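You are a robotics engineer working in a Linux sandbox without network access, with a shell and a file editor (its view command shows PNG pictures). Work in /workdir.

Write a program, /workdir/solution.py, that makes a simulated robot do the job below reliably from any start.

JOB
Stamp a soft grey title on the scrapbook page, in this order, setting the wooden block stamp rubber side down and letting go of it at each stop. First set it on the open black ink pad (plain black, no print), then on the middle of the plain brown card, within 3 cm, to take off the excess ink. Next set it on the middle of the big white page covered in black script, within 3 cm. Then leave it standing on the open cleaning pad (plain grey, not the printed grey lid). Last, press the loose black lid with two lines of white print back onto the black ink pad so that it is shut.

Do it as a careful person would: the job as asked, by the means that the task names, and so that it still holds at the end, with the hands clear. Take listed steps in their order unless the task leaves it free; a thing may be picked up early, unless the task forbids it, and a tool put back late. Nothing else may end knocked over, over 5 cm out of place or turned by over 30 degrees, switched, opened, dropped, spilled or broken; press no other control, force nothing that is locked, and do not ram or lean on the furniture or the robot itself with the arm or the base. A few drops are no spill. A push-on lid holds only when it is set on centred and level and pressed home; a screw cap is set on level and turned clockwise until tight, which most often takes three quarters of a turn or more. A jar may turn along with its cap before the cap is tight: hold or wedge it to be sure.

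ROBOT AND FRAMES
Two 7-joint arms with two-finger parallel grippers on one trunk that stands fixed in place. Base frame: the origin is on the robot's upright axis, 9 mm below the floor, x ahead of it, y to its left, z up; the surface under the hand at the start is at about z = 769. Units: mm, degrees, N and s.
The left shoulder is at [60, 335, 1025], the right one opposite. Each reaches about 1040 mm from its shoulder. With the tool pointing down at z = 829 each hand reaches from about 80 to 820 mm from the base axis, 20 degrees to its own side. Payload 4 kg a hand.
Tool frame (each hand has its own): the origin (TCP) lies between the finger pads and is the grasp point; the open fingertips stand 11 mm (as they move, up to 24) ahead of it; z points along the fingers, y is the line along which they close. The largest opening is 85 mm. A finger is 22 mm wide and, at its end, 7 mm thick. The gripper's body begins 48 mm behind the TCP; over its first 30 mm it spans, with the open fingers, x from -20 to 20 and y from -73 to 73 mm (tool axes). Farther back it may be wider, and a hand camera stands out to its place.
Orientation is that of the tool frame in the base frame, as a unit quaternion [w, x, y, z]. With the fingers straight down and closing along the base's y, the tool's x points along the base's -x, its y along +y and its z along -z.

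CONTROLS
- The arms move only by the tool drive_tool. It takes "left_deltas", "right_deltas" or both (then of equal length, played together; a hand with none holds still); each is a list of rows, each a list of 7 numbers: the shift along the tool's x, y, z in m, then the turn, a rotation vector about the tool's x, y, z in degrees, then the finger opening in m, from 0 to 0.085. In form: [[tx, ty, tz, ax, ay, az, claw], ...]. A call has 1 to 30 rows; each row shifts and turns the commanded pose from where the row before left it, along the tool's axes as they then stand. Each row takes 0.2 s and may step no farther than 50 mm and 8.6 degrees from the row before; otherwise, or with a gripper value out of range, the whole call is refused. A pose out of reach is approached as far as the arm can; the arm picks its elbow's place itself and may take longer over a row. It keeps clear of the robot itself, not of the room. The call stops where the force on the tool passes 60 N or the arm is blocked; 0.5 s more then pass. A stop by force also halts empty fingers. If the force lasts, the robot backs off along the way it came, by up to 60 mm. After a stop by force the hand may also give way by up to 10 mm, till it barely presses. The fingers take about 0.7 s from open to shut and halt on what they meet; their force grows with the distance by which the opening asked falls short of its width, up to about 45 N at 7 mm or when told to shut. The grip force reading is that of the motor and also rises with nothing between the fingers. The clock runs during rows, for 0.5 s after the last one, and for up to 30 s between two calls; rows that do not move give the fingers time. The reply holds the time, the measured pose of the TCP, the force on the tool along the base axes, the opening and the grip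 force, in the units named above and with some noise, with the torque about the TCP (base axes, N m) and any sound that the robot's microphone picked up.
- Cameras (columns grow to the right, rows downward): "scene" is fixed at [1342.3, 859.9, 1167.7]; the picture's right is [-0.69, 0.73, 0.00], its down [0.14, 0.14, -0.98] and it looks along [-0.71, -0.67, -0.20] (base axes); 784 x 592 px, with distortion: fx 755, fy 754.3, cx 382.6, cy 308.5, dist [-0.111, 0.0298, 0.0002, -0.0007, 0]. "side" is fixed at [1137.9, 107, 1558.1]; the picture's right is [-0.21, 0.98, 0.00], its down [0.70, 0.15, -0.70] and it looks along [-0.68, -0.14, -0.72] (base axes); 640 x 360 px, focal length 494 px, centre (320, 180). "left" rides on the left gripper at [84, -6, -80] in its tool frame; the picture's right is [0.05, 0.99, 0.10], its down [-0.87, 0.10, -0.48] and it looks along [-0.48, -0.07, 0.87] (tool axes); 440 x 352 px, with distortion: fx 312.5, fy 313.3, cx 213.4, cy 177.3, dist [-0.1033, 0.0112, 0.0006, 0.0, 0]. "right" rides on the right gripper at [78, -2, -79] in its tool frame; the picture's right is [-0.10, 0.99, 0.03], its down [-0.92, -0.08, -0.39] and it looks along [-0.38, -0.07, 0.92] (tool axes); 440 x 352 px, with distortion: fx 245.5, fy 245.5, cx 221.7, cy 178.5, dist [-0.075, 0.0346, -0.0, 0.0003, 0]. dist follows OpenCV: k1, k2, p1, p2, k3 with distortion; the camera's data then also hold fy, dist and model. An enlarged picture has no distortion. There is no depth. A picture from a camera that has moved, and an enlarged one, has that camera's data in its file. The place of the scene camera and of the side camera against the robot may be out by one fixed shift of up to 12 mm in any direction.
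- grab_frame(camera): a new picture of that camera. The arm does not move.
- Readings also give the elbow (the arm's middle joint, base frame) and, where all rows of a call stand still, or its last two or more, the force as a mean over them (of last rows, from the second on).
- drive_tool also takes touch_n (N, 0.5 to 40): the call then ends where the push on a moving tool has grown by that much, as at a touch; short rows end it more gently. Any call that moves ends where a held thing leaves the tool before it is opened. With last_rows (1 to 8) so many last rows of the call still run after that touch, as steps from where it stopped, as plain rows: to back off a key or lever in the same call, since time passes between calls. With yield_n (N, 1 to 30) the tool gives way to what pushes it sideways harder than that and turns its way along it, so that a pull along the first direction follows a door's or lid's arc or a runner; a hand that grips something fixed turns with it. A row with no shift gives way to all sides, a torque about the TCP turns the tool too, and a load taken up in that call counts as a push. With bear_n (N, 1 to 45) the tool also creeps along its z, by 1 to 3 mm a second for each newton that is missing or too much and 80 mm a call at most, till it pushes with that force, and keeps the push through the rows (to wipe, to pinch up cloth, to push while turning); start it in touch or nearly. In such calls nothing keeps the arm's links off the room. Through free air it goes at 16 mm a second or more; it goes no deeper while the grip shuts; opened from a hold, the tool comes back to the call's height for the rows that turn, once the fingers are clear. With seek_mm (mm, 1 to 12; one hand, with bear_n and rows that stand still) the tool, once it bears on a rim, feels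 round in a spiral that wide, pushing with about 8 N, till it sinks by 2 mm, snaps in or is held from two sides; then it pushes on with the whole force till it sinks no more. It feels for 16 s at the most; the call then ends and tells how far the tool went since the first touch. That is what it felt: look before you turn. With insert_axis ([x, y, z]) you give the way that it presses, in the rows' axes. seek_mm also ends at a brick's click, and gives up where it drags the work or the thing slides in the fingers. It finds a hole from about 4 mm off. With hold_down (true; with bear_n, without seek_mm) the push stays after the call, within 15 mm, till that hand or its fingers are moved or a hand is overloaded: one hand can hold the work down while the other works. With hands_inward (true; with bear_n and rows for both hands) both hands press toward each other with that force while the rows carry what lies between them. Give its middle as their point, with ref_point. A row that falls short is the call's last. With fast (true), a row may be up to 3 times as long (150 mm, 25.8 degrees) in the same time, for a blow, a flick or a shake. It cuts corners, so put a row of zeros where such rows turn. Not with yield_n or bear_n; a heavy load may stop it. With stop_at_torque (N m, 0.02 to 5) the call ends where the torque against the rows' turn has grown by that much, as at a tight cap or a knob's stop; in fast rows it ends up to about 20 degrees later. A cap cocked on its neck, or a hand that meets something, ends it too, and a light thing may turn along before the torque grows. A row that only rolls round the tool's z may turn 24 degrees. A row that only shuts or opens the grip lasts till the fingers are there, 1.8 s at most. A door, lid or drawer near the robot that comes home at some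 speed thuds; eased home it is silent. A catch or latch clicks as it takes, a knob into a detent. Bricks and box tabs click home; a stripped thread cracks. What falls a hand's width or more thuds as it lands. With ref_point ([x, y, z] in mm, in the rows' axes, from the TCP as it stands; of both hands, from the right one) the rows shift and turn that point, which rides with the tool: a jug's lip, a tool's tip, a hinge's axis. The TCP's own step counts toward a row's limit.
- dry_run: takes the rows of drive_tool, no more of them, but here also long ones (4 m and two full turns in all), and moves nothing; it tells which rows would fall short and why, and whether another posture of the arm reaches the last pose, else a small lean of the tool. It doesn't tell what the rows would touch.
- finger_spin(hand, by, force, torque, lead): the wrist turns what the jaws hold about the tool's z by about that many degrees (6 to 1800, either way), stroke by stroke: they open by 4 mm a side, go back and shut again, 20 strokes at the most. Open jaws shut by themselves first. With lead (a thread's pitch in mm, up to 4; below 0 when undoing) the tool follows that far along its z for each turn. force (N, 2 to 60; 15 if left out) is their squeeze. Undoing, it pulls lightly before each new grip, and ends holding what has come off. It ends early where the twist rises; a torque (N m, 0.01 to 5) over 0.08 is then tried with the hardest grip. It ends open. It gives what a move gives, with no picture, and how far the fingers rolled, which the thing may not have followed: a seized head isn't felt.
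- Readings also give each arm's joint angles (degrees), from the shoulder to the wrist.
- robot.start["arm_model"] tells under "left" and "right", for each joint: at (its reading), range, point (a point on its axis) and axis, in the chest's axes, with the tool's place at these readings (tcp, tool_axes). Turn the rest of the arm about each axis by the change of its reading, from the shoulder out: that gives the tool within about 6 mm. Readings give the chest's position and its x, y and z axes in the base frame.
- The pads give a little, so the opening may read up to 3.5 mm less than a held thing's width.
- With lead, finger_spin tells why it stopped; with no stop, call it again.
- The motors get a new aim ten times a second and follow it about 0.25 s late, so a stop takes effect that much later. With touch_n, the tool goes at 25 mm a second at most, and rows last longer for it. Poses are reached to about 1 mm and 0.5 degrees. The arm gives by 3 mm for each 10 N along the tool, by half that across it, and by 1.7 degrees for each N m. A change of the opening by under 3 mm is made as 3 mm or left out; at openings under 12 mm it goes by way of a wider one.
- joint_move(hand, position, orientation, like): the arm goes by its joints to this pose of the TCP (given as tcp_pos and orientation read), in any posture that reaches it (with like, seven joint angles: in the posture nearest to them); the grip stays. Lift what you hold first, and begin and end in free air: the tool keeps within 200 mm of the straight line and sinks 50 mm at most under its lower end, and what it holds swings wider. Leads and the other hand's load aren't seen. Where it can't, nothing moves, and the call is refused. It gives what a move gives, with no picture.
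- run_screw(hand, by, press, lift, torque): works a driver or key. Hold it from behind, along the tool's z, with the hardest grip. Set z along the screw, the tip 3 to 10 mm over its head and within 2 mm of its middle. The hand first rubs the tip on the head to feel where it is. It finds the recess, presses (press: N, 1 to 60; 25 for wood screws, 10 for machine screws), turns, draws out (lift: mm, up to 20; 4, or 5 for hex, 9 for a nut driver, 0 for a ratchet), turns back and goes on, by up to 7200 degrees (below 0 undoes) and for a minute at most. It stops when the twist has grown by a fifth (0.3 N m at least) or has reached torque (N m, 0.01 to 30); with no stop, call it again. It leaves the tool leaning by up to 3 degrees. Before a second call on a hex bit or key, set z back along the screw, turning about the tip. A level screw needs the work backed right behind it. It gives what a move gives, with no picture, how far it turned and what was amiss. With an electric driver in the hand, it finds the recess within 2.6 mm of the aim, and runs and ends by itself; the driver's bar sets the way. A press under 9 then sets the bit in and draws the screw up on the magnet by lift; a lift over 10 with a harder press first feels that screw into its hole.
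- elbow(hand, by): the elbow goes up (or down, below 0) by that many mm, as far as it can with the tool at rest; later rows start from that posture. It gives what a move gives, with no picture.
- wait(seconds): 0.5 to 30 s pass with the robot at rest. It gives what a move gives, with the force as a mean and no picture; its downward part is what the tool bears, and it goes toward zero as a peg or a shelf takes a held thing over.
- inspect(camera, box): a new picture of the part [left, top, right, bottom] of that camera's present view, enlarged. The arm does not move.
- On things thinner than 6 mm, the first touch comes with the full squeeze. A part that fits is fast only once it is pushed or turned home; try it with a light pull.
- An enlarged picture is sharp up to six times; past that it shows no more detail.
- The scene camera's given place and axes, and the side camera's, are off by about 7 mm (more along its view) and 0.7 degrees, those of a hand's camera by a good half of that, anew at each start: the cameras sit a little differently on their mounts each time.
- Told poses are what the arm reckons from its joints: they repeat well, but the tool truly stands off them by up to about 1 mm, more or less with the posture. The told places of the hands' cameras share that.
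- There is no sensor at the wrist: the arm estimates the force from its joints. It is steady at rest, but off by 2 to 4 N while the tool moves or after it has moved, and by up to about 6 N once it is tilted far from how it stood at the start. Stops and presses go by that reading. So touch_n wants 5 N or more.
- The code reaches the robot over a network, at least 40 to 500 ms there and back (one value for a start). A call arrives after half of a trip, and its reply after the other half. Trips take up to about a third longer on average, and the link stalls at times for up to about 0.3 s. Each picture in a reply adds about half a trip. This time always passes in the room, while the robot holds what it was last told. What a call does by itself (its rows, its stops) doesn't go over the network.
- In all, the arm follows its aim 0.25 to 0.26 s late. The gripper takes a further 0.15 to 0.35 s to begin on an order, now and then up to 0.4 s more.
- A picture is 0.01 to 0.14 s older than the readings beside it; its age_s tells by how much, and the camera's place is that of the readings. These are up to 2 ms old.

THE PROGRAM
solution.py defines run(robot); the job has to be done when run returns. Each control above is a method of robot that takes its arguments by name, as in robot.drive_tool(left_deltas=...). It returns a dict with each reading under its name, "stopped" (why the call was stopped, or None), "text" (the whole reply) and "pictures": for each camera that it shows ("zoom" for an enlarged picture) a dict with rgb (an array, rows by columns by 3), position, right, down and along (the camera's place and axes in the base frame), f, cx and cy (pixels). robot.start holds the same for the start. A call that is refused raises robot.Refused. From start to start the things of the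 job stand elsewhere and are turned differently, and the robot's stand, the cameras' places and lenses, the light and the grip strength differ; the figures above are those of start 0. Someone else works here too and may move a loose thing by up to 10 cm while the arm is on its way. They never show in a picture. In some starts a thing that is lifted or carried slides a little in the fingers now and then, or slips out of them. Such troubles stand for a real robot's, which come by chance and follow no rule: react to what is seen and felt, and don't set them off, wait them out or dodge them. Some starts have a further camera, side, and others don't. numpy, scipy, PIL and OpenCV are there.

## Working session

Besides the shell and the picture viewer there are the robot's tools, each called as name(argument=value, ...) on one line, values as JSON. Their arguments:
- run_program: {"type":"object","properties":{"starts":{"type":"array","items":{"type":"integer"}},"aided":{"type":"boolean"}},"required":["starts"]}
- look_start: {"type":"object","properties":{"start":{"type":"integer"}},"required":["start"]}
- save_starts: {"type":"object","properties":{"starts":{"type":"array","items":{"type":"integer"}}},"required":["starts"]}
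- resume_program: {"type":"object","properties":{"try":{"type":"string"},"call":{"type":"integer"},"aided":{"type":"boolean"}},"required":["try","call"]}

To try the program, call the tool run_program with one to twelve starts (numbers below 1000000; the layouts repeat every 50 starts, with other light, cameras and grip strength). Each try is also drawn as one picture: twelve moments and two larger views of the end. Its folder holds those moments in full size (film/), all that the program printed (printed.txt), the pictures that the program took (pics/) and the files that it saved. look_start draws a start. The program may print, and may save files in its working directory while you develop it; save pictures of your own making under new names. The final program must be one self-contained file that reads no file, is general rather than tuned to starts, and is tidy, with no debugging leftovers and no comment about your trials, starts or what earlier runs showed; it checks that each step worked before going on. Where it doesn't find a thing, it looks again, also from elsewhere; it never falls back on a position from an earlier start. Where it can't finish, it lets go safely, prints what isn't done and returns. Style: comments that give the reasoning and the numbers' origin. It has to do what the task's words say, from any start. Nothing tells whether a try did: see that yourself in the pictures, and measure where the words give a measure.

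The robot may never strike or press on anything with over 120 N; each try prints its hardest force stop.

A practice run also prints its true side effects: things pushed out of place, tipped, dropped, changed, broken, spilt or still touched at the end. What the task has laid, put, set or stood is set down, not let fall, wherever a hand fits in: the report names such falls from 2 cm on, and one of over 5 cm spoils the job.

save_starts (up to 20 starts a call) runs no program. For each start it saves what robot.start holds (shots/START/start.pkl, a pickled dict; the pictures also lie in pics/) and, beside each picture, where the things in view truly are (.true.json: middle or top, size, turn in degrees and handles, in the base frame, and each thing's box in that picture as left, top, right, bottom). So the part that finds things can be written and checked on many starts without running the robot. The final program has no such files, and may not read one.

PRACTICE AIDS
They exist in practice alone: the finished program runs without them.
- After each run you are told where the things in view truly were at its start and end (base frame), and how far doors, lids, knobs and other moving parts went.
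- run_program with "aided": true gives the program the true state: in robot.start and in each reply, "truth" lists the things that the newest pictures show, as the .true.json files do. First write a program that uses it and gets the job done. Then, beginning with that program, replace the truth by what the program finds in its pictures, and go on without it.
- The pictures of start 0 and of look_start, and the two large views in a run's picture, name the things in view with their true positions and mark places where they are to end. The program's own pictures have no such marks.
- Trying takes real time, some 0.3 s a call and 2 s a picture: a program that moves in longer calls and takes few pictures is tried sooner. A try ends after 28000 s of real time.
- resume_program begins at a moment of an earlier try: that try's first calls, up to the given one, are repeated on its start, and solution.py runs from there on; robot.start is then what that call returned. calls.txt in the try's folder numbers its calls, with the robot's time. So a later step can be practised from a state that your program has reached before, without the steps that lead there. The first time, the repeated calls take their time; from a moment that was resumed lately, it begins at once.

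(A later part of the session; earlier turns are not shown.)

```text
truly, at the end (base frame, mm): road trip stamp middle [698.0, -246.0, 784.0], turned 131.0 degrees; black ink pad middle [675.0, -86.0, 764.0], turned -5.0 degrees; kraft card middle [503.0, -537.0, 759.0], its own corners [[455.0, -496.0, 759.0], [450.0, -572.0, 759.0], [552.0, -578.0, 759.0], [556.0, -502.0, 759.0]], 100% lying open; script scrapbook page middle [595.0, -326.0, 759.0], its own corners [[458.0, -160.0, 759.0], [429.0, -463.0, 759.0], [732.0, -493.0, 759.0], [762.0, -190.0, 759.0]], 100% lying open; stamp cleaning pad middle [698.0, -246.0, 765.0], turned 111.0 degrees; yellow honeycomb tag middle [472.0, -683.0, 772.0], its own corners [[471.0, -666.0, 771.0], [460.0, -698.0, 773.0], [477.0, -702.0, 773.0], [480.0, -668.0, 771.0]], 100% lying open; cream paper strip middle [527.0, -685.0, 771.0], its own corners [[453.0, -666.0, 771.0], [451.0, -682.0, 771.0], [601.0, -704.0, 771.0], [604.0, -688.0, 771.0]], 100% lying open; coffee mug middle [650.0, -635.0, 805.0], turned -99.0 degrees; embossing folder's lid middle [582.0, 368.0, 797.0], turned to -0.0 degrees (shut 0.0, open 110.0); floral die cut middle [444.0, -689.0, 773.0], its own corners [[439.0, -666.0, 772.0], [430.0, -707.0, 772.0], [448.0, -711.0, 772.0], [458.0, -671.0, 773.0]], 100% lying open; narrow paper strip middle [434.0, -685.0, 771.0], its own corners [[387.0, -667.0, 770.0], [385.0, -675.0, 770.0], [481.0, -703.0, 771.0], [483.0, -695.0, 771.0]], 100% lying open; embossing folder middle [585.0, 368.0, 791.0], slid to 0.0 (shut 0.0, open 200.0); orange paper strip middle [465.0, -710.0, 773.0], its own corners [[419.0, -697.0, 773.0], [417.0, -707.0, 773.0], [510.0, -724.0, 772.0], [512.0, -713.0, 772.0]], 100%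 lying open; sage flowered scrap middle [397.0, -693.0, 770.0], its own corners [[382.0, -674.0, 769.0], [376.0, -706.0, 769.0], [412.0, -712.0, 771.0], [417.0, -681.0, 770.0]], 100% lying open; gear lever photo middle [523.0, -735.0, 775.0], its own corners [[454.0, -676.0, 778.0], [442.0, -776.0, 773.0], [593.0, -794.0, 773.0], [605.0, -693.0, 778.0]], 100% lying open; truck photo middle [520.0, -738.0, 774.0], its own corners [[451.0, -678.0, 777.0], [438.0, -778.0, 773.0], [590.0, -797.0, 773.0], [602.0, -697.0, 777.0]], 100% lying open
truly, parts that move: embossing crank turns from 0 (shut) to 1440 (open) degrees: 0 at the start, 0 to 0 on the way, 0 at the end; embossing folder's lid turns from 0 (shut) to 110 (open) degrees: -0 at the start, -0 to -0 on the way, -0 at the end; embossing folder slides from 0 (shut) to 200 (open) mm: 0 at the start, 0 to 0 on the way, 0 at the end; album cover turns from 0 (shut) to 180 (open) degrees: -0 at the start, -0 to -0 on the way, -0 at the end; paper pad's cover turns from 0 (shut) to 180 (open) degrees: -0 at the start, -0 to -0 on the way, -0 at the end
Done: finding the things.
Done: setting the stamp on the ink pad.
Done: setting the stamp on the brown card.
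Done: setting the stamp on the page.
Done: setting the stamp on the cleaning pad.
Done: checking the title.
Done: shutting the ink pad.
Done: checking that the stamp still stands on the cleaning pad.

start 49: the program ran to its end; ended at 508 s after 260 calls; force stops 0; side effects: none; picture: runs/038_start49/film.png
truly, at the start (base frame, mm): road trip stamp middle [524.0, 19.0, 773.0], turned -148.0 degrees; black ink pad middle [637.0, -6.0, 766.0], turned 0.0 degrees; kraft card middle [567.0, -456.0, 760.0], its own corners [[514.0, -422.0, 760.0], [520.0, -498.0, 760.0], [621.0, -490.0, 760.0], [615.0, -414.0, 760.0]], 100% lying open; script scrapbook page middle [632.0, -236.0, 760.0], its own corners [[475.0, -88.0, 760.0], [484.0, -393.0, 760.0], [789.0, -384.0, 760.0], [780.0, -79.0, 760.0]], 100% lying open; stamp cleaning pad middle [790.0, -142.0, 766.0], turned -168.0 degrees; glue stick cap middle [582.0, 316.0, 840.0], turned -64.0 degrees; mint card middle [493.0, 162.0, 760.0], its own corners [[440.0, 196.0, 760.0], [445.0, 120.0, 760.0], [547.0, 128.0, 760.0], [541.0, 204.0, 760.0]], 100% lying open; paper burnisher middle [517.0, 78.0, 763.0], turned 3.0 degrees; glue stick middle [582.0, 316.0, 801.0], turned -64.0 degrees; pink dotted paper middle [656.0, 185.0, 761.0], its own corners [[570.0, 251.0, 761.0], [590.0, 100.0, 761.0], [741.0, 119.0, 761.0], [722.0, 270.0, 761.0]], 100% lying open; green sprig paper middle [662.0, 193.0, 761.0], its own corners [[582.0, 266.0, 761.0], [588.0, 114.0, 761.0], [741.0, 120.0, 761.0], [735.0, 272.0, 761.0]], 100% lying open; yellow check paper middle [667.0, 201.0, 760.0], its own corners [[595.0, 281.0, 760.0], [588.0, 129.0, 760.0], [740.0, 122.0, 760.0], [747.0, 274.0, 760.0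]], 100% lying open; ink dauber middle [439.0, 326.0, 788.0], turned -89.0 degrees; embossing crank middle [693.0, 356.0, 883.0], turned to 0.0 degrees (shut 0.0, open 1440.0); embossing folder's lid middle [585.0, 460.0, 798.0], turned to -0.0 degrees (shut 0.0, open 110.0); blank gift tag middle [764.0, 334.0, 760.0], its own corners [[792.0, 357.0, 760.0], [724.0, 355.0, 760.0], [725.0, 310.0, 760.0], [793.0, 312.0, 760.0]], 100% lying open
truly, at the end (base frame, mm): road trip stamp middle [791.0, -142.0, 785.0], turned -169.0 degrees; black ink pad middle [641.0, -2.0, 766.0], turned 0.0 degrees; kraft card middle [567.0, -456.0, 760.0], its own corners [[514.0, -422.0, 760.0], [519.0, -498.0, 760.0], [621.0, -491.0, 760.0], [615.0, -415.0, 760.0]], 100% lying open; script scrapbook page middle [632.0, -236.0, 760.0], its own corners [[475.0, -88.0, 760.0], [484.0, -393.0, 760.0], [788.0, -384.0, 760.0], [780.0, -79.0, 760.0]], 100% lying open; stamp cleaning pad middle [790.0, -142.0, 766.0], turned -168.0 degrees; embossing folder's lid middle [585.0, 460.0, 798.0], turned to -0.0 degrees (shut 0.0, open 110.0); narrow paper strip middle [517.0, -612.0, 772.0], its own corners [[469.0, -600.0, 771.0], [467.0, -609.0, 770.0], [566.0, -624.0, 772.0], [567.0, -616.0, 772.0]], 100% lying open; floral die cut middle [528.0, -615.0, 773.0], its own corners [[521.0, -593.0, 773.0], [516.0, -635.0, 773.0], [535.0, -637.0, 773.0], [540.0, -595.0, 773.0]], 100% lying open; yellow honeycomb tag middle [555.0, -606.0, 773.0], its own corners [[552.0, -588.0, 772.0], [545.0, -622.0, 773.0], [562.0, -623.0, 773.0], [561.0, -589.0, 772.0]], 100% lying open; sage flowered scrap middle [482.0, -625.0, 771.0], its own corners [[465.0, -608.0, 770.0], [463.0, -640.0, 770.0],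 [499.0, -642.0, 771.0], [501.0, -610.0, 771.0]], 100% lying open; orange paper strip middle [551.0, -633.0, 774.0], its own corners [[504.0, -626.0, 774.0], [503.0, -637.0, 774.0], [598.0, -641.0, 773.0], [599.0, -630.0, 773.0]], 100% lying open; white square card middle [536.0, -653.0, 772.0], its own corners [[501.0, -612.0, 772.0], [495.0, -688.0, 771.0], [571.0, -694.0, 772.0], [577.0, -618.0, 773.0]], 100% lying open; kraft paper strip middle [495.0, -664.0, 773.0], its own corners [[491.0, -627.0, 773.0], [488.0, -701.0, 773.0], [500.0, -702.0, 773.0], [503.0, -627.0, 773.0]], 100% lying open; cream paper strip middle [610.0, -600.0, 772.0], its own corners [[534.0, -591.0, 772.0], [533.0, -607.0, 772.0], [686.0, -610.0, 772.0], [686.0, -593.0, 772.0]], 100% lying open; white paper tab middle [484.0, -672.0, 772.0], its own corners [[469.0, -666.0, 772.0], [469.0, -678.0, 772.0], [499.0, -678.0, 772.0], [499.0, -666.0, 772.0]], 100% lying open; spotted die cut middle [505.0, -678.0, 774.0], its own corners [[501.0, -666.0, 774.0], [500.0, -690.0, 774.0], [510.0, -690.0, 774.0], [510.0, -666.0, 774.0]], 100% lying open
truly, parts that move: embossing crank turns from 0 (shut) to 1440 (open) degrees: 0 at the start, 0 to 0 on the way, 0 at the end; embossing folder's lid turns from 0 (shut) to 110 (open) degrees: -0 at the start, -0 to -0 on the way, -0 at the end; embossing folder slides from 0 (shut) to 200 (open) mm: 0 at the start, 0 to 0 on the way, 0 at the end; paper pad's cover turns from 0 (shut) to 180 (open) degrees: -0 at the start, -0 to -0 on the way, -0 at the end; punch lever turns from 0 (shut) to 12 (open) degrees: -0 at the start, -0 to -0 on the way, -0 at the end; album cover turns from 0 (shut) to 180 (open) degrees: -0 at the start, -0 to -0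 on the way, -0 at the end
Done: finding the things.
Done: setting the stamp on the ink pad.
Done: setting the stamp on the brown card.
Done: setting the stamp on the page.
Done: setting the stamp on the cleaning pad.
Done: checking the title.
Done: shutting the ink pad.
Done: checking that the stamp still stands on the cleaning pad.

start 86: the program ran to its end; ended at 740 s after 462 calls; force stops 0; side effects: none; picture: runs/038_start86/film.png
truly, at the start (base frame, mm): road trip stamp middle [865.0, 3.0, 776.0], turned -123.0 degrees; black ink pad middle [798.0, -73.0, 769.0], turned -2.0 degrees; kraft card middle [918.0, 444.0, 763.0], its own corners [[969.0, 406.0, 763.0], [969.0, 482.0, 763.0], [868.0, 483.0, 763.0], [867.0, 406.0, 763.0]], 100% lying open; script scrapbook page middle [836.0, 230.0, 763.0], its own corners [[981.0, 70.0, 763.0], [996.0, 374.0, 763.0], [692.0, 390.0, 763.0], [676.0, 86.0, 763.0]], 100% lying open; stamp cleaning pad middle [456.0, 74.0, 769.0], turned 171.0 degrees; pencil middle [566.0, 364.0, 767.0], turned 86.0 degrees; journaling pen middle [613.0, 358.0, 767.0], turned 72.0 degrees; stamp cleaning pad lid middle [459.0, 211.0, 767.0], turned 48.0 degrees; stylus middle [531.0, 384.0, 767.0], turned 86.0 degrees; teal ink pad lid middle [553.0, 100.0, 775.0], turned 87.0 degrees; teal ink pad middle [553.0, 100.0, 769.0], turned 87.0 degrees; punch lever middle [518.0, -319.0, 800.0], turned to -0.0 degrees (shut 0.0, open 12.0); paper pad's cover middle [588.0, -173.0, 769.0], turned to -0.0 degrees (shut 0.0, open 180.0); teal dotted pad sheet middle [588.0, -173.0, 767.0], its own corners [[659.0, -253.0, 767.0], [667.0, -101.0, 767.0], [517.0, -92.0, 768.0], [508.0, -245.0, 768.0]],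 100% lying open; paper pad middle [586.0, -173.0, 766.0], turned 87.0 degrees; blue check pad sheet middle [588.0, -173.0, 767.0], its own corners [[659.0, -253.0, 767.0], [667.0, -101.0, 767.0], [517.0, -92.0, 767.0], [508.0, -245.0, 767.0]], 100% lying open
truly, at the end (base frame, mm): road trip stamp middle [456.0, 74.0, 788.0], turned -169.0 degrees; black ink pad middle [818.0, -82.0, 769.0], turned -2.0 degrees; kraft card middle [918.0, 444.0, 763.0], its own corners [[969.0, 406.0, 763.0], [969.0, 482.0, 763.0], [867.0, 482.0, 763.0], [867.0, 406.0, 763.0]], 100% lying open; script scrapbook page middle [836.0, 230.0, 763.0], its own corners [[981.0, 70.0, 763.0], [996.0, 374.0, 763.0], [692.0, 390.0, 763.0], [676.0, 86.0, 763.0]], 100% lying open; stamp cleaning pad middle [456.0, 74.0, 769.0], turned 171.0 degrees; button box lid middle [643.0, 692.0, 838.0], turned 81.0 degrees; eraser middle [598.0, 523.0, 769.0], turned 125.0 degrees; stylus middle [531.0, 384.0, 767.0], turned 86.0 degrees; punch lever middle [518.0, -319.0, 800.0], turned to -0.0 degrees (shut 0.0, open 12.0); button box middle [643.0, 692.0, 802.0], turned 81.0 degrees; embossing crank middle [746.0, -373.0, 886.0], turned to 0.0 degrees (shut 0.0, open 1440.0); pencil middle [566.0, 364.0, 767.0], turned 86.0 degrees; journaling pen middle [613.0, 358.0, 767.0], turned 72.0 degrees; tag punch middle [525.0, -319.0, 778.0], turned 86.0 degrees; coffee mug middle [767.0, 536.0, 810.0], turned 83.0 degrees; embossing machine middle [758.0, -478.0, 820.0], turned 97.0 degrees
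truly, parts that move: punch lever turns from 0 (shut) to 12 (open) degrees: -0 at the start, -0 to -0 on the way, -0 at the end; paper pad's cover turns from 0 (shut) to 180 (open) degrees: -0 at the start, -0 to -0 on the way, -0 at the end; embossing crank turns from 0 (shut) to 1440 (open) degrees: 0 at the start, 0 to 0 on the way, 0 at the end; embossing folder's lid turns from 0 (shut) to 110 (open) degrees: -0 at the start, -0 to -0 on the way, -0 at the end; embossing folder slides from 0 (shut) to 200 (open) mm: 0 at the start, 0 to 0 on the way, 0 at the end; album cover turns from 0 (shut) to 180 (open) degrees: -0 at the start, -0 to -0 on the way, -0 at the end
Done: finding the things.
Done: setting the stamp on the ink pad.
Done: setting the stamp on the brown card.
Done: setting the stamp on the page.
Done: setting the stamp on the cleaning pad.
Done: checking the title.
Trouble with the black lid: it didn't go home. Looking again.
Trouble with the black lid: the ink pad isn't where it was. Looking again.
Trouble with the black lid: it didn't sink over the rim. Looking again.
Trouble with the black lid: it didn't go home. Looking again.
Trouble with the black lid: it didn't go home. Looking again.
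Trouble with the black lid: it didn't go home. Looking again.
Trouble with the black lid: it didn't go home. Looking again.
Trouble with the black lid: it didn't go home. Looking again.
Trouble with the black lid: it didn't go home. Looking again.
Trouble with the black lid: it didn't go home. Looking again.
Stopped: it didn't go home. Not done: shutting the ink pad; checking that the stamp still stands on the cleaning pad.

start 293: the program ran to its end; ended at 447 s after 266 calls; force stops 0; side effects: none; picture: runs/038_start293/film.png
truly, at the start (base frame, mm): road trip stamp middle [714.0, -38.0, 779.0], turned 32.0 degrees; black ink pad middle [804.0, -24.0, 772.0], turned -12.0 degrees; kraft card middle [865.0, 428.0, 767.0], its own corners [[917.0, 391.0, 767.0], [915.0, 468.0, 767.0], [814.0, 464.0, 767.0], [816.0, 388.0, 767.0]], 100% lying open; script scrapbook page middle [791.0, 211.0, 767.0], its own corners [[942.0, 56.0, 767.0], [946.0, 361.0, 767.0], [641.0, 366.0, 767.0], [637.0, 61.0, 767.0]], 100% lying open; stamp cleaning pad middle [385.0, 270.0, 772.0], turned -72.0 degrees; stamp cleaning pad lid middle [428.0, 156.0, 770.0], turned 133.0 degrees; paper pad's cover middle [558.0, -201.0, 773.0], turned to -0.0 degrees (shut 0.0, open 180.0); teal dotted pad sheet middle [558.0, -201.0, 770.0], its own corners [[631.0, -279.0, 770.0], [635.0, -126.0, 770.0], [484.0, -123.0, 771.0], [481.0, -275.0, 771.0]], 100% lying open; paper pad middle [556.0, -201.0, 770.0], turned 89.0 degrees; yellow leaf pad sheet middle [558.0, -201.0, 769.0], its own corners [[631.0, -279.0, 769.0], [635.0, -126.0, 769.0], [484.0, -123.0, 770.0], [481.0, -275.0, 770.0]], 100% lying open; brown sprig pad sheet middle [558.0, -201.0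, 769.0], its own corners [[631.0, -279.0, 769.0], [635.0, -126.0, 769.0], [484.0, -123.0, 769.0], [481.0, -275.0, 769.0]], 100% lying open; coral striped pad sheet middle [558.0, -201.0, 769.0], its own corners [[631.0, -279.0, 769.0], [635.0, -126.0, 769.0], [484.0, -123.0, 769.0], [481.0, -275.0, 769.0]], 100% lying open; teal ink pad lid middle [513.0, 70.0, 778.0], turned 89.0 degrees; stylus middle [474.0, 285.0, 770.0], turned 96.0 degrees; teal ink pad middle [513.0, 70.0, 772.0], turned 89.0 degrees; punch lever middle [458.0, -370.0, 803.0], turned to -0.0 degrees (shut 0.0, open 12.0)
truly, at the end (base frame, mm): road trip stamp middle [385.0, 270.0, 791.0], turned -73.0 degrees; black ink pad middle [804.0, -27.0, 772.0], turned -12.0 degrees; kraft card middle [865.0, 428.0, 767.0], its own corners [[917.0, 392.0, 767.0], [915.0, 468.0, 767.0], [813.0, 465.0, 767.0], [816.0, 389.0, 767.0]], 100% lying open; script scrapbook page middle [791.0, 211.0, 767.0], its own corners [[942.0, 56.0, 767.0], [946.0, 361.0, 767.0], [641.0, 366.0, 767.0], [637.0, 61.0, 767.0]], 100% lying open; stamp cleaning pad middle [385.0, 270.0, 772.0], turned -72.0 degrees; button box lid middle [582.0, 660.0, 841.0], turned 96.0 degrees; embossing crank middle [694.0, -397.0, 890.0], turned to 0.0 degrees (shut 0.0, open 1440.0); eraser middle [445.0, 472.0, 772.0], turned 97.0 degrees; punch lever middle [458.0, -370.0, 803.0], turned to -0.0 degrees (shut 0.0, open 12.0); coffee mug middle [711.0, 514.0, 813.0], turned 85.0 degrees; embossing machine middle [706.0, -502.0, 823.0], turned 96.0 degrees; pencil middle [532.0, 375.0, 770.0], turned 81.0 degrees; tag punch middle [466.0, -369.0, 781.0], turned 92.0 degrees; journaling pen middle [575.0, 315.0, 771.0], turned 82.0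 degrees; blank gift tag middle [634.0, -352.0, 767.0], its own corners [[605.0, -374.0, 767.0], [674.0, -376.0, 767.0], [675.0, -331.0, 767.0], [606.0, -329.0, 767.0]], 100% lying open; stylus middle [474.0, 285.0, 770.0], turned 96.0 degrees
truly, parts that move: paper pad's cover turns from 0 (shut) to 180 (open) degrees: -0 at the start, -0 to -0 on the way, -0 at the end; punch lever turns from 0 (shut) to 12 (open) degrees: -0 at the start, -0 to -0 on the way, -0 at the end; embossing crank turns from 0 (shut) to 1440 (open) degrees: 0 at the start, 0 to 0 on the way, 0 at the end; embossing folder's lid turns from 0 (shut) to 110 (open) degrees: -0 at the start, -0 to -0 on the way, -0 at the end; embossing folder slides from 0 (shut) to 200 (open) mm: 0 at the start, 0 to 0 on the way, 0 at the end; album cover turns from 0 (shut) to 180 (open) degrees: -0 at the start, -0 to -0 on the way, -0 at the end
Done: finding the things.
Done: setting the stamp on the ink pad.
Done: setting the stamp on the brown card.
Done: setting the stamp on the page.
Done: setting the stamp on the cleaning pad.
Done: checking the title.
Done: shutting the ink pad.
Done: checking that the stamp still stands on the cleaning pad.

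start 225: the program ran to its end; ended at 407 s after 258 calls; force stops 0; side effects: none; picture: runs/038_start225/film.png
truly, at the start (base frame, mm): road trip stamp middle [598.0, -98.0, 772.0], turned 39.0 degrees; black ink pad middle [499.0, -78.0, 765.0], turned -35.0 degrees; kraft card middle [548.0, -516.0, 760.0], its own corners [[495.0, -481.0, 760.0], [499.0, -557.0, 760.0], [600.0, -551.0, 760.0], [596.0, -475.0, 760.0]], 100% lying open; script scrapbook page middle [615.0, -297.0, 760.0], its own corners [[461.0, -146.0, 760.0], [465.0, -451.0, 760.0], [770.0, -447.0, 760.0], [766.0, -142.0, 759.0]], 100% lying open; stamp cleaning pad middle [769.0, -142.0, 766.0], turned -79.0 degrees; glue stick cap middle [578.0, 291.0, 839.0], turned -66.0 degrees; mint card middle [483.0, 104.0, 760.0], its own corners [[430.0, 139.0, 760.0], [435.0, 63.0, 760.0], [536.0, 69.0, 760.0], [532.0, 145.0, 760.0]], 100% lying open; glue stick middle [578.0, 291.0, 800.0], turned -66.0 degrees; paper burnisher middle [506.0, 19.0, 762.0], turned 2.0 degrees; pink dotted paper middle [646.0, 124.0, 760.0], its own corners [[562.0, 191.0, 760.0], [579.0, 40.0, 760.0], [730.0, 57.0, 760.0], [713.0, 208.0, 760.0]], 100% lying open; green sprig paper middle [652.0, 132.0, 760.0], its own corners [[574.0, 206.0, 760.0], [578.0, 54.0, 760.0], [730.0, 58.0, 760.0], [726.0, 210.0, 760.0]], 100% lying open; yellow check paper middle [658.0, 140.0, 760.0], its own corners [[587.0, 221.0, 760.0], [577.0, 69.0, 760.0], [729.0, 59.0, 760.0], [739.0, 211.0, 760.0]], 100% lying open; ink dauber middle [432.0, 269.0, 787.0], turned -90.0 degrees; embossing crank middle [702.0, 323.0, 882.0], turned to 0.0 degrees (shut 0.0, open 1440.0); journaling pen middle [823.0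, -424.0, 763.0], turned -122.0 degrees; blank gift tag middle [757.0, 271.0, 760.0], its own corners [[786.0, 293.0, 760.0], [717.0, 293.0, 760.0], [717.0, 248.0, 760.0], [786.0, 248.0, 760.0]], 100% lying open
truly, at the end (base frame, mm): road trip stamp middle [771.0, -139.0, 784.0], turned 69.0 degrees; black ink pad middle [505.0, -77.0, 765.0], turned -35.0 degrees; kraft card middle [548.0, -515.0, 760.0], its own corners [[495.0, -480.0, 760.0], [499.0, -556.0, 760.0], [601.0, -550.0, 760.0], [596.0, -474.0, 760.0]], 100% lying open; script scrapbook page middle [615.0, -297.0, 760.0], its own corners [[461.0, -146.0, 760.0], [465.0, -451.0, 760.0], [769.0, -448.0, 760.0], [766.0, -143.0, 759.0]], 100% lying open; stamp cleaning pad middle [771.0, -141.0, 766.0], turned -81.0 degrees; embossing folder's lid middle [594.0, 427.0, 797.0], turned to -0.0 degrees (shut 0.0, open 110.0); embossing folder middle [597.0, 427.0, 792.0], slid to 0.0 (shut 0.0, open 200.0); yellow honeycomb tag middle [533.0, -665.0, 774.0], its own corners [[530.0, -647.0, 773.0], [523.0, -681.0, 774.0], [540.0, -683.0, 774.0], [539.0, -648.0, 773.0]], 100% lying open; floral die cut middle [506.0, -674.0, 774.0], its own corners [[499.0, -652.0, 774.0], [493.0, -693.0, 774.0], [512.0, -696.0, 774.0], [518.0, -654.0, 774.0]], 100% lying open; narrow paper strip middle [495.0, -671.0, 773.0], its own corners [[446.0, -658.0, 772.0], [445.0, -667.0, 772.0], [544.0, -683.0, 773.0], [545.0, -675.0, 773.0]], 100% lying open; cream paper strip middle [588.0, -660.0, 773.0], its own corners [[512.0, -649.0, 773.0], [511.0, -666.0, 773.0], [663.0, -671.0, 773.0], [664.0, -654.0, 773.0]], 100% lying open; sage flowered scrap middle [459.0, -683.0, 771.0], its own corners [[442.0, -666.0, 771.0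], [440.0, -698.0, 771.0], [476.0, -701.0, 772.0], [478.0, -669.0, 772.0]], 100% lying open; orange paper strip middle [529.0, -692.0, 774.0], its own corners [[481.0, -684.0, 775.0], [481.0, -695.0, 775.0], [576.0, -701.0, 774.0], [576.0, -690.0, 774.0]], 100% lying open; white square card middle [513.0, -712.0, 773.0], its own corners [[478.0, -671.0, 773.0], [472.0, -746.0, 772.0], [548.0, -753.0, 773.0], [554.0, -677.0, 773.0]], 100% lying open; long white offcut middle [369.0, -613.0, 758.0], its own corners [[360.0, -535.0, 758.0], [370.0, -692.0, 758.0], [379.0, -692.0, 758.0], [369.0, -534.0, 758.0]], 100% lying open; glue stick cap middle [578.0, 291.0, 839.0], turned -66.0 degrees
truly, parts that move: embossing crank turns from 0 (shut) to 1440 (open) degrees: 0 at the start, 0 to 0 on the way, 0 at the end; embossing folder's lid turns from 0 (shut) to 110 (open) degrees: -0 at the start, -0 to -0 on the way, -0 at the end; embossing folder slides from 0 (shut) to 200 (open) mm: 0 at the start, 0 to 0 on the way, 0 at the end; paper pad's cover turns from 0 (shut) to 180 (open) degrees: -0 at the start, -0 to -0 on the way, -0 at the end
Done: finding the things.
Done: setting the stamp on the ink pad.
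Done: setting the stamp on the brown card.
Done: setting the stamp on the page.
Done: setting the stamp on the cleaning pad.
Done: checking the title.
Done: shutting the ink pad.
Done: checking that the stamp still stands on the cleaning pad.

start 319: the program ran to its end; ended at 576 s after 280 calls; force stops 0; side effects: none; picture: runs/038_start319/film.png
truly, at the start (base frame, mm): road trip stamp middle [654.0, -31.0, 781.0], turned 128.0 degrees; black ink pad middle [683.0, 61.0, 774.0], turned 95.0 degrees; kraft card middle [619.0, -429.0, 768.0], its own corners [[565.0, -396.0, 768.0], [571.0, -472.0, 768.0], [672.0, -463.0, 768.0], [666.0, -387.0, 768.0]], 100% lying open; script scrapbook page middle [682.0, -209.0, 768.0], its own corners [[524.0, -62.0, 768.0], [535.0, -367.0, 768.0], [839.0, -356.0, 768.0], [828.0, -51.0, 768.0]], 100% lying open; stamp cleaning pad middle [842.0, -167.0, 774.0], turned 82.0 degrees; ink dauber middle [485.0, 352.0, 796.0], turned -88.0 degrees; glue stick cap middle [602.0, 393.0, 848.0], turned -51.0 degrees; mint card middle [540.0, 188.0, 768.0], its own corners [[486.0, 222.0, 768.0], [493.0, 146.0, 768.0], [594.0, 155.0, 768.0], [588.0, 231.0, 768.0]], 100% lying open; glue stick middle [602.0, 393.0, 808.0], turned -51.0 degrees; paper burnisher middle [517.0, 75.0, 771.0], turned 42.0 degrees; embossing crank middle [724.0, 403.0, 891.0], turned to 0.0 degrees (shut 0.0, open 1440.0); pink dotted paper middle [703.0, 212.0, 769.0], its own corners [[617.0, 278.0, 769.0], [637.0, 127.0, 769.0], [788.0, 147.0, 769.0], [768.0, 298.0, 769.0]], 100% lying open; green sprig paper middle [708.0, 220.0, 769.0], its own corners [[629.0, 293.0, 769.0], [636.0, 141.0, 768.0], [788.0, 148.0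, 769.0], [781.0, 300.0, 769.0]], 100% lying open; yellow check paper middle [714.0, 229.0, 768.0], its own corners [[641.0, 308.0, 768.0], [635.0, 156.0, 768.0], [787.0, 149.0, 768.0], [793.0, 302.0, 768.0]], 100% lying open; embossing folder's lid middle [615.0, 505.0, 806.0], turned to -0.0 degrees (shut 0.0, open 110.0); embossing folder middle [618.0, 506.0, 801.0], slid to 0.0 (shut 0.0, open 200.0)
truly, at the end (base frame, mm): road trip stamp middle [843.0, -167.0, 793.0], turned 42.0 degrees; black ink pad middle [688.0, 57.0, 774.0], turned 95.0 degrees; kraft card middle [619.0, -430.0, 768.0], its own corners [[565.0, -396.0, 768.0], [571.0, -472.0, 768.0], [672.0, -464.0, 768.0], [666.0, -388.0, 768.0]], 100% lying open; script scrapbook page middle [682.0, -209.0, 768.0], its own corners [[524.0, -62.0, 768.0], [535.0, -367.0, 768.0], [839.0, -356.0, 768.0], [828.0, -51.0, 768.0]], 100% lying open; stamp cleaning pad middle [842.0, -167.0, 774.0], turned 82.0 degrees; glue stick cap middle [602.0, 393.0, 848.0], turned -51.0 degrees; embossing folder's lid middle [615.0, 505.0, 806.0], turned to -0.0 degrees (shut 0.0, open 110.0); embossing folder middle [618.0, 506.0, 801.0], slid to 0.0 (shut 0.0, open 200.0); sage flowered scrap middle [534.0, -599.0, 778.0], its own corners [[517.0, -582.0, 778.0], [515.0, -614.0, 778.0], [551.0, -616.0, 779.0], [553.0, -584.0, 779.0]], 100% lying open; black paper pennant middle [536.0, -615.0, 780.0], its own corners [[539.0, -602.0, 780.0], [528.0, -618.0, 780.0], [542.0, -621.0, 780.0], [539.0, -602.0, 780.0]], 100% lying open; black paper pennant middle [557.0, -603.0, 781.0], its own corners [[562.0, -590.0, 781.0], [549.0, -605.0, 780.0], [563.0, -610.0, 781.0], [562.0, -590.0, 781.0]], 100% lying open; narrow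 paper strip middle [570.0, -586.0, 780.0], its own corners [[521.0, -574.0, 778.0], [520.0, -583.0, 778.0], [619.0, -597.0, 780.0], [620.0, -589.0, 780.0]], 100% lying open; floral die cut middle [580.0, -589.0, 781.0], its own corners [[573.0, -567.0, 781.0], [569.0, -608.0, 781.0], [588.0, -610.0, 781.0], [592.0, -569.0, 781.0]], 100% lying open; black paper pennant middle [574.0, -607.0, 781.0], its own corners [[577.0, -593.0, 781.0], [566.0, -609.0, 781.0], [580.0, -613.0, 781.0], [577.0, -593.0, 781.0]], 100% lying open; long white offcut middle [443.0, -531.0, 766.0], its own corners [[431.0, -453.0, 766.0], [445.0, -610.0, 766.0], [454.0, -609.0, 766.0], [440.0, -452.0, 766.0]], 100% lying open; kraft paper strip middle [548.0, -638.0, 781.0], its own corners [[544.0, -600.0, 781.0], [541.0, -675.0, 781.0], [553.0, -676.0, 781.0], [556.0, -601.0, 781.0]], 100% lying open
truly, parts that move: embossing crank turns from 0 (shut) to 1440 (open) degrees: 0 at the start, 0 to 0 on the way, 0 at the end; embossing folder's lid turns from 0 (shut) to 110 (open) degrees: -0 at the start, -0 to -0 on the way, -0 at the end; embossing folder slides from 0 (shut) to 200 (open) mm: 0 at the start, 0 to 0 on the way, 0 at the end; paper pad's cover turns from 0 (shut) to 180 (open) degrees: -0 at the start, -0 to -0 on the way, -0 at the end
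Done: finding the things.
Done: setting the stamp on the ink pad.
Trouble with the stamp: it slipped out of the fingers. Looking again.
Done: setting the stamp on the brown card.
Done: setting the stamp on the page.
Done: setting the stamp on the cleaning pad.
Done: checking the title.
Done: shutting the ink pad.
Done: checking that the stamp still stands on the cleaning pad.

start 228: the program ran to its end; ended at 452 s after 266 calls; force stops 0; side effects: none; picture: runs/038_start228/film.png
truly, at the start (base frame, mm): road trip stamp middle [547.0, -39.0, 767.0], turned -18.0 degrees; black ink pad middle [729.0, 58.0, 760.0], turned 109.0 degrees; kraft card middle [645.0, -454.0, 755.0], its own corners [[589.0, -424.0, 755.0], [601.0, -499.0, 755.0], [701.0, -483.0, 755.0], [689.0, -408.0, 755.0]], 100% lying open; script scrapbook page middle [691.0, -229.0, 755.0], its own corners [[522.0, -95.0, 755.0], [557.0, -398.0, 755.0], [860.0, -363.0, 755.0], [825.0, -61.0, 754.0]], 100% lying open; stamp cleaning pad middle [854.0, -72.0, 761.0], turned -25.0 degrees; glue stick cap middle [613.0, 331.0, 834.0], turned -87.0 degrees; ink dauber middle [452.0, 315.0, 782.0], turned -84.0 degrees; mint card middle [519.0, 156.0, 755.0], its own corners [[463.0, 186.0, 755.0], [475.0, 111.0, 755.0], [576.0, 127.0, 755.0], [564.0, 202.0, 755.0]], 100% lying open; embossing crank middle [664.0, 355.0, 877.0], turned to 0.0 degrees (shut 0.0, open 1440.0); glue stick middle [613.0, 331.0, 795.0], turned -87.0 degrees; paper burnisher middle [559.0, 46.0, 757.0], turned 27.0 degrees; pink dotted paper middle [680.0, 193.0, 755.0], its own corners [[589.0, 251.0, 755.0], [621.0, 102.0, 755.0], [770.0, 134.0, 755.0], [738.0, 283.0, 755.0]], 100%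 lying open; embossing folder's lid middle [537.0, 434.0, 792.0], turned to -0.0 degrees (shut 0.0, open 110.0); green sprig paper middle [685.0, 201.0, 755.0], its own corners [[600.0, 267.0, 755.0], [618.0, 116.0, 755.0], [770.0, 135.0, 755.0], [751.0, 286.0, 755.0]], 100% lying open; yellow check paper middle [690.0, 210.0, 755.0], its own corners [[611.0, 283.0, 755.0], [616.0, 131.0, 755.0], [769.0, 136.0, 755.0], [763.0, 289.0, 755.0]], 100% lying open; embossing folder middle [540.0, 435.0, 787.0], slid to 0.0 (shut 0.0, open 200.0)
truly, at the end (base frame, mm): road trip stamp middle [854.0, -72.0, 779.0], turned -5.0 degrees; black ink pad middle [732.0, 64.0, 760.0], turned 109.0 degrees; kraft card middle [646.0, -454.0, 755.0], its own corners [[590.0, -424.0, 755.0], [602.0, -499.0, 755.0], [702.0, -483.0, 755.0], [690.0, -408.0, 755.0]], 100% lying open; script scrapbook page middle [691.0, -229.0, 755.0], its own corners [[522.0, -95.0, 755.0], [557.0, -398.0, 755.0], [860.0, -363.0, 755.0], [825.0, -61.0, 754.0]], 100% lying open; stamp cleaning pad middle [854.0, -72.0, 760.0], turned -25.0 degrees; embossing folder's lid middle [537.0, 434.0, 792.0], turned to -0.0 degrees (shut 0.0, open 110.0); embossing folder middle [540.0, 435.0, 787.0], slid to 0.0 (shut 0.0, open 200.0); embossing crank middle [664.0, 355.0, 877.0], turned to 0.0 degrees (shut 0.0, open 1440.0); long white offcut middle [478.0, -568.0, 753.0], its own corners [[460.0, -491.0, 753.0], [486.0, -647.0, 753.0], [495.0, -646.0, 753.0], [469.0, -490.0, 753.0]], 100% lying open; sage flowered scrap middle [574.0, -629.0, 765.0], its own corners [[556.0, -614.0, 765.0], [556.0, -646.0, 765.0], [592.0, -645.0, 766.0], [592.0, -613.0, 766.0]], 100% lying open; embossing machine middle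 [641.0, 458.0, 811.0], turned -77.0 degrees; black paper pennant middle [577.0, -645.0, 767.0], its own corners [[578.0, -631.0, 767.0], [569.0, -649.0, 767.0], [583.0, -650.0, 767.0], [578.0, -631.0, 767.0]], 100% lying open; black paper pennant middle [597.0, -632.0, 768.0], its own corners [[601.0, -618.0, 768.0], [589.0, -634.0, 767.0], [603.0, -638.0, 768.0], [601.0, -618.0, 768.0]], 100% lying open; narrow paper strip middle [609.0, -614.0, 767.0], its own corners [[559.0, -606.0, 766.0], [558.0, -614.0, 765.0], [658.0, -621.0, 767.0], [659.0, -613.0, 767.0]], 100% lying open; floral die cut middle [619.0, -615.0, 768.0], its own corners [[610.0, -594.0, 768.0], [609.0, -636.0, 768.0], [628.0, -636.0, 768.0], [629.0, -595.0, 768.0]], 100% lying open; glue stick cap middle [613.0, 331.0, 834.0], turned -87.0 degrees
truly, parts that move: embossing crank turns from 0 (shut) to 1440 (open) degrees: 0 at the start, 0 to 0 on the way, 0 at the end; embossing folder's lid turns from 0 (shut) to 110 (open) degrees: -0 at the start, -0 to -0 on the way, -0 at the end; embossing folder slides from 0 (shut) to 200 (open) mm: 0 at the start, 0 to 0 on the way, 0 at the end; paper pad's cover turns from 0 (shut) to 180 (open) degrees: -0 at the start, -0 to -0 on the way, -0 at the end; punch lever turns from 0 (shut) to 12 (open) degrees: -0 at the start, -0 to -0 on the way, -0 at the end; album cover turns from 0 (shut) to 180 (open) degrees: -0 at the start, -0 to -0 on the way, -0 at the end
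Done: finding the things.
Done: setting the stamp on the ink pad.
Done: setting the stamp on the brown card.
Done: setting the stamp on the page.
Done: setting the stamp on the cleaning pad.
Done: checking the title.
Done: shutting the ink pad.
Done: checking that the stamp still stands on the cleaning pad.
```

```bash
cd /workdir && ls && cmp main.py solution.py && ls -d */ | head -50; find . -maxdepth 2 -name '038_start86*'
```

```text
cal.pkl
data.py
dbg.py
e.py
e1.py
ed.py
ev.sh
exp2.py
exp_base.py
first.pkl
fr.pkl
lay.py
lg.sh
main.py
main_v10.py
main_v11.py
main_v2.py
main_v3.py
main_v4.py
main_v5.py
main_v6.py
main_v7.py
main_v8.py
main_v9.py
mk.sh
mont.py
o.png
o2.png
pics
probe.py
pv.py
rec.py
runs
shots
shots.py
show.py
sm.sh
solution.py
start0
t1.py
t10.py
t11.py
t12.py
t13.py
t14.py
t15.py
t16.py
t17.py
t18.py
t19.py
t2.py
t20.py
t21.py
t22.py
t23.py
t24.py
t25.py
t26.py
t27.py
t28.py
t3.py
t30.py
t31.py
t32.py
t33.py
t4.py
t5.py
t6.py
t7.py
t8.py
t9.py
t_cal.py
t_col.py
t_f.py
t_fit.py
t_follow.py
t_lay.py
t_off.py
t_page.py
t_print.py
t_q.py
t_show.py
t_spot.py
t_x.py
tile.py
v34.py
vis.py
x1.py
x_false.py
x_hook.py
x_ink.py
x_ink2.py
x_moved.py
x_press.py
x_shot.py
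x_side.py
x_topple.py
pics/
runs/
shots/
start0/
./runs/038_start86
```

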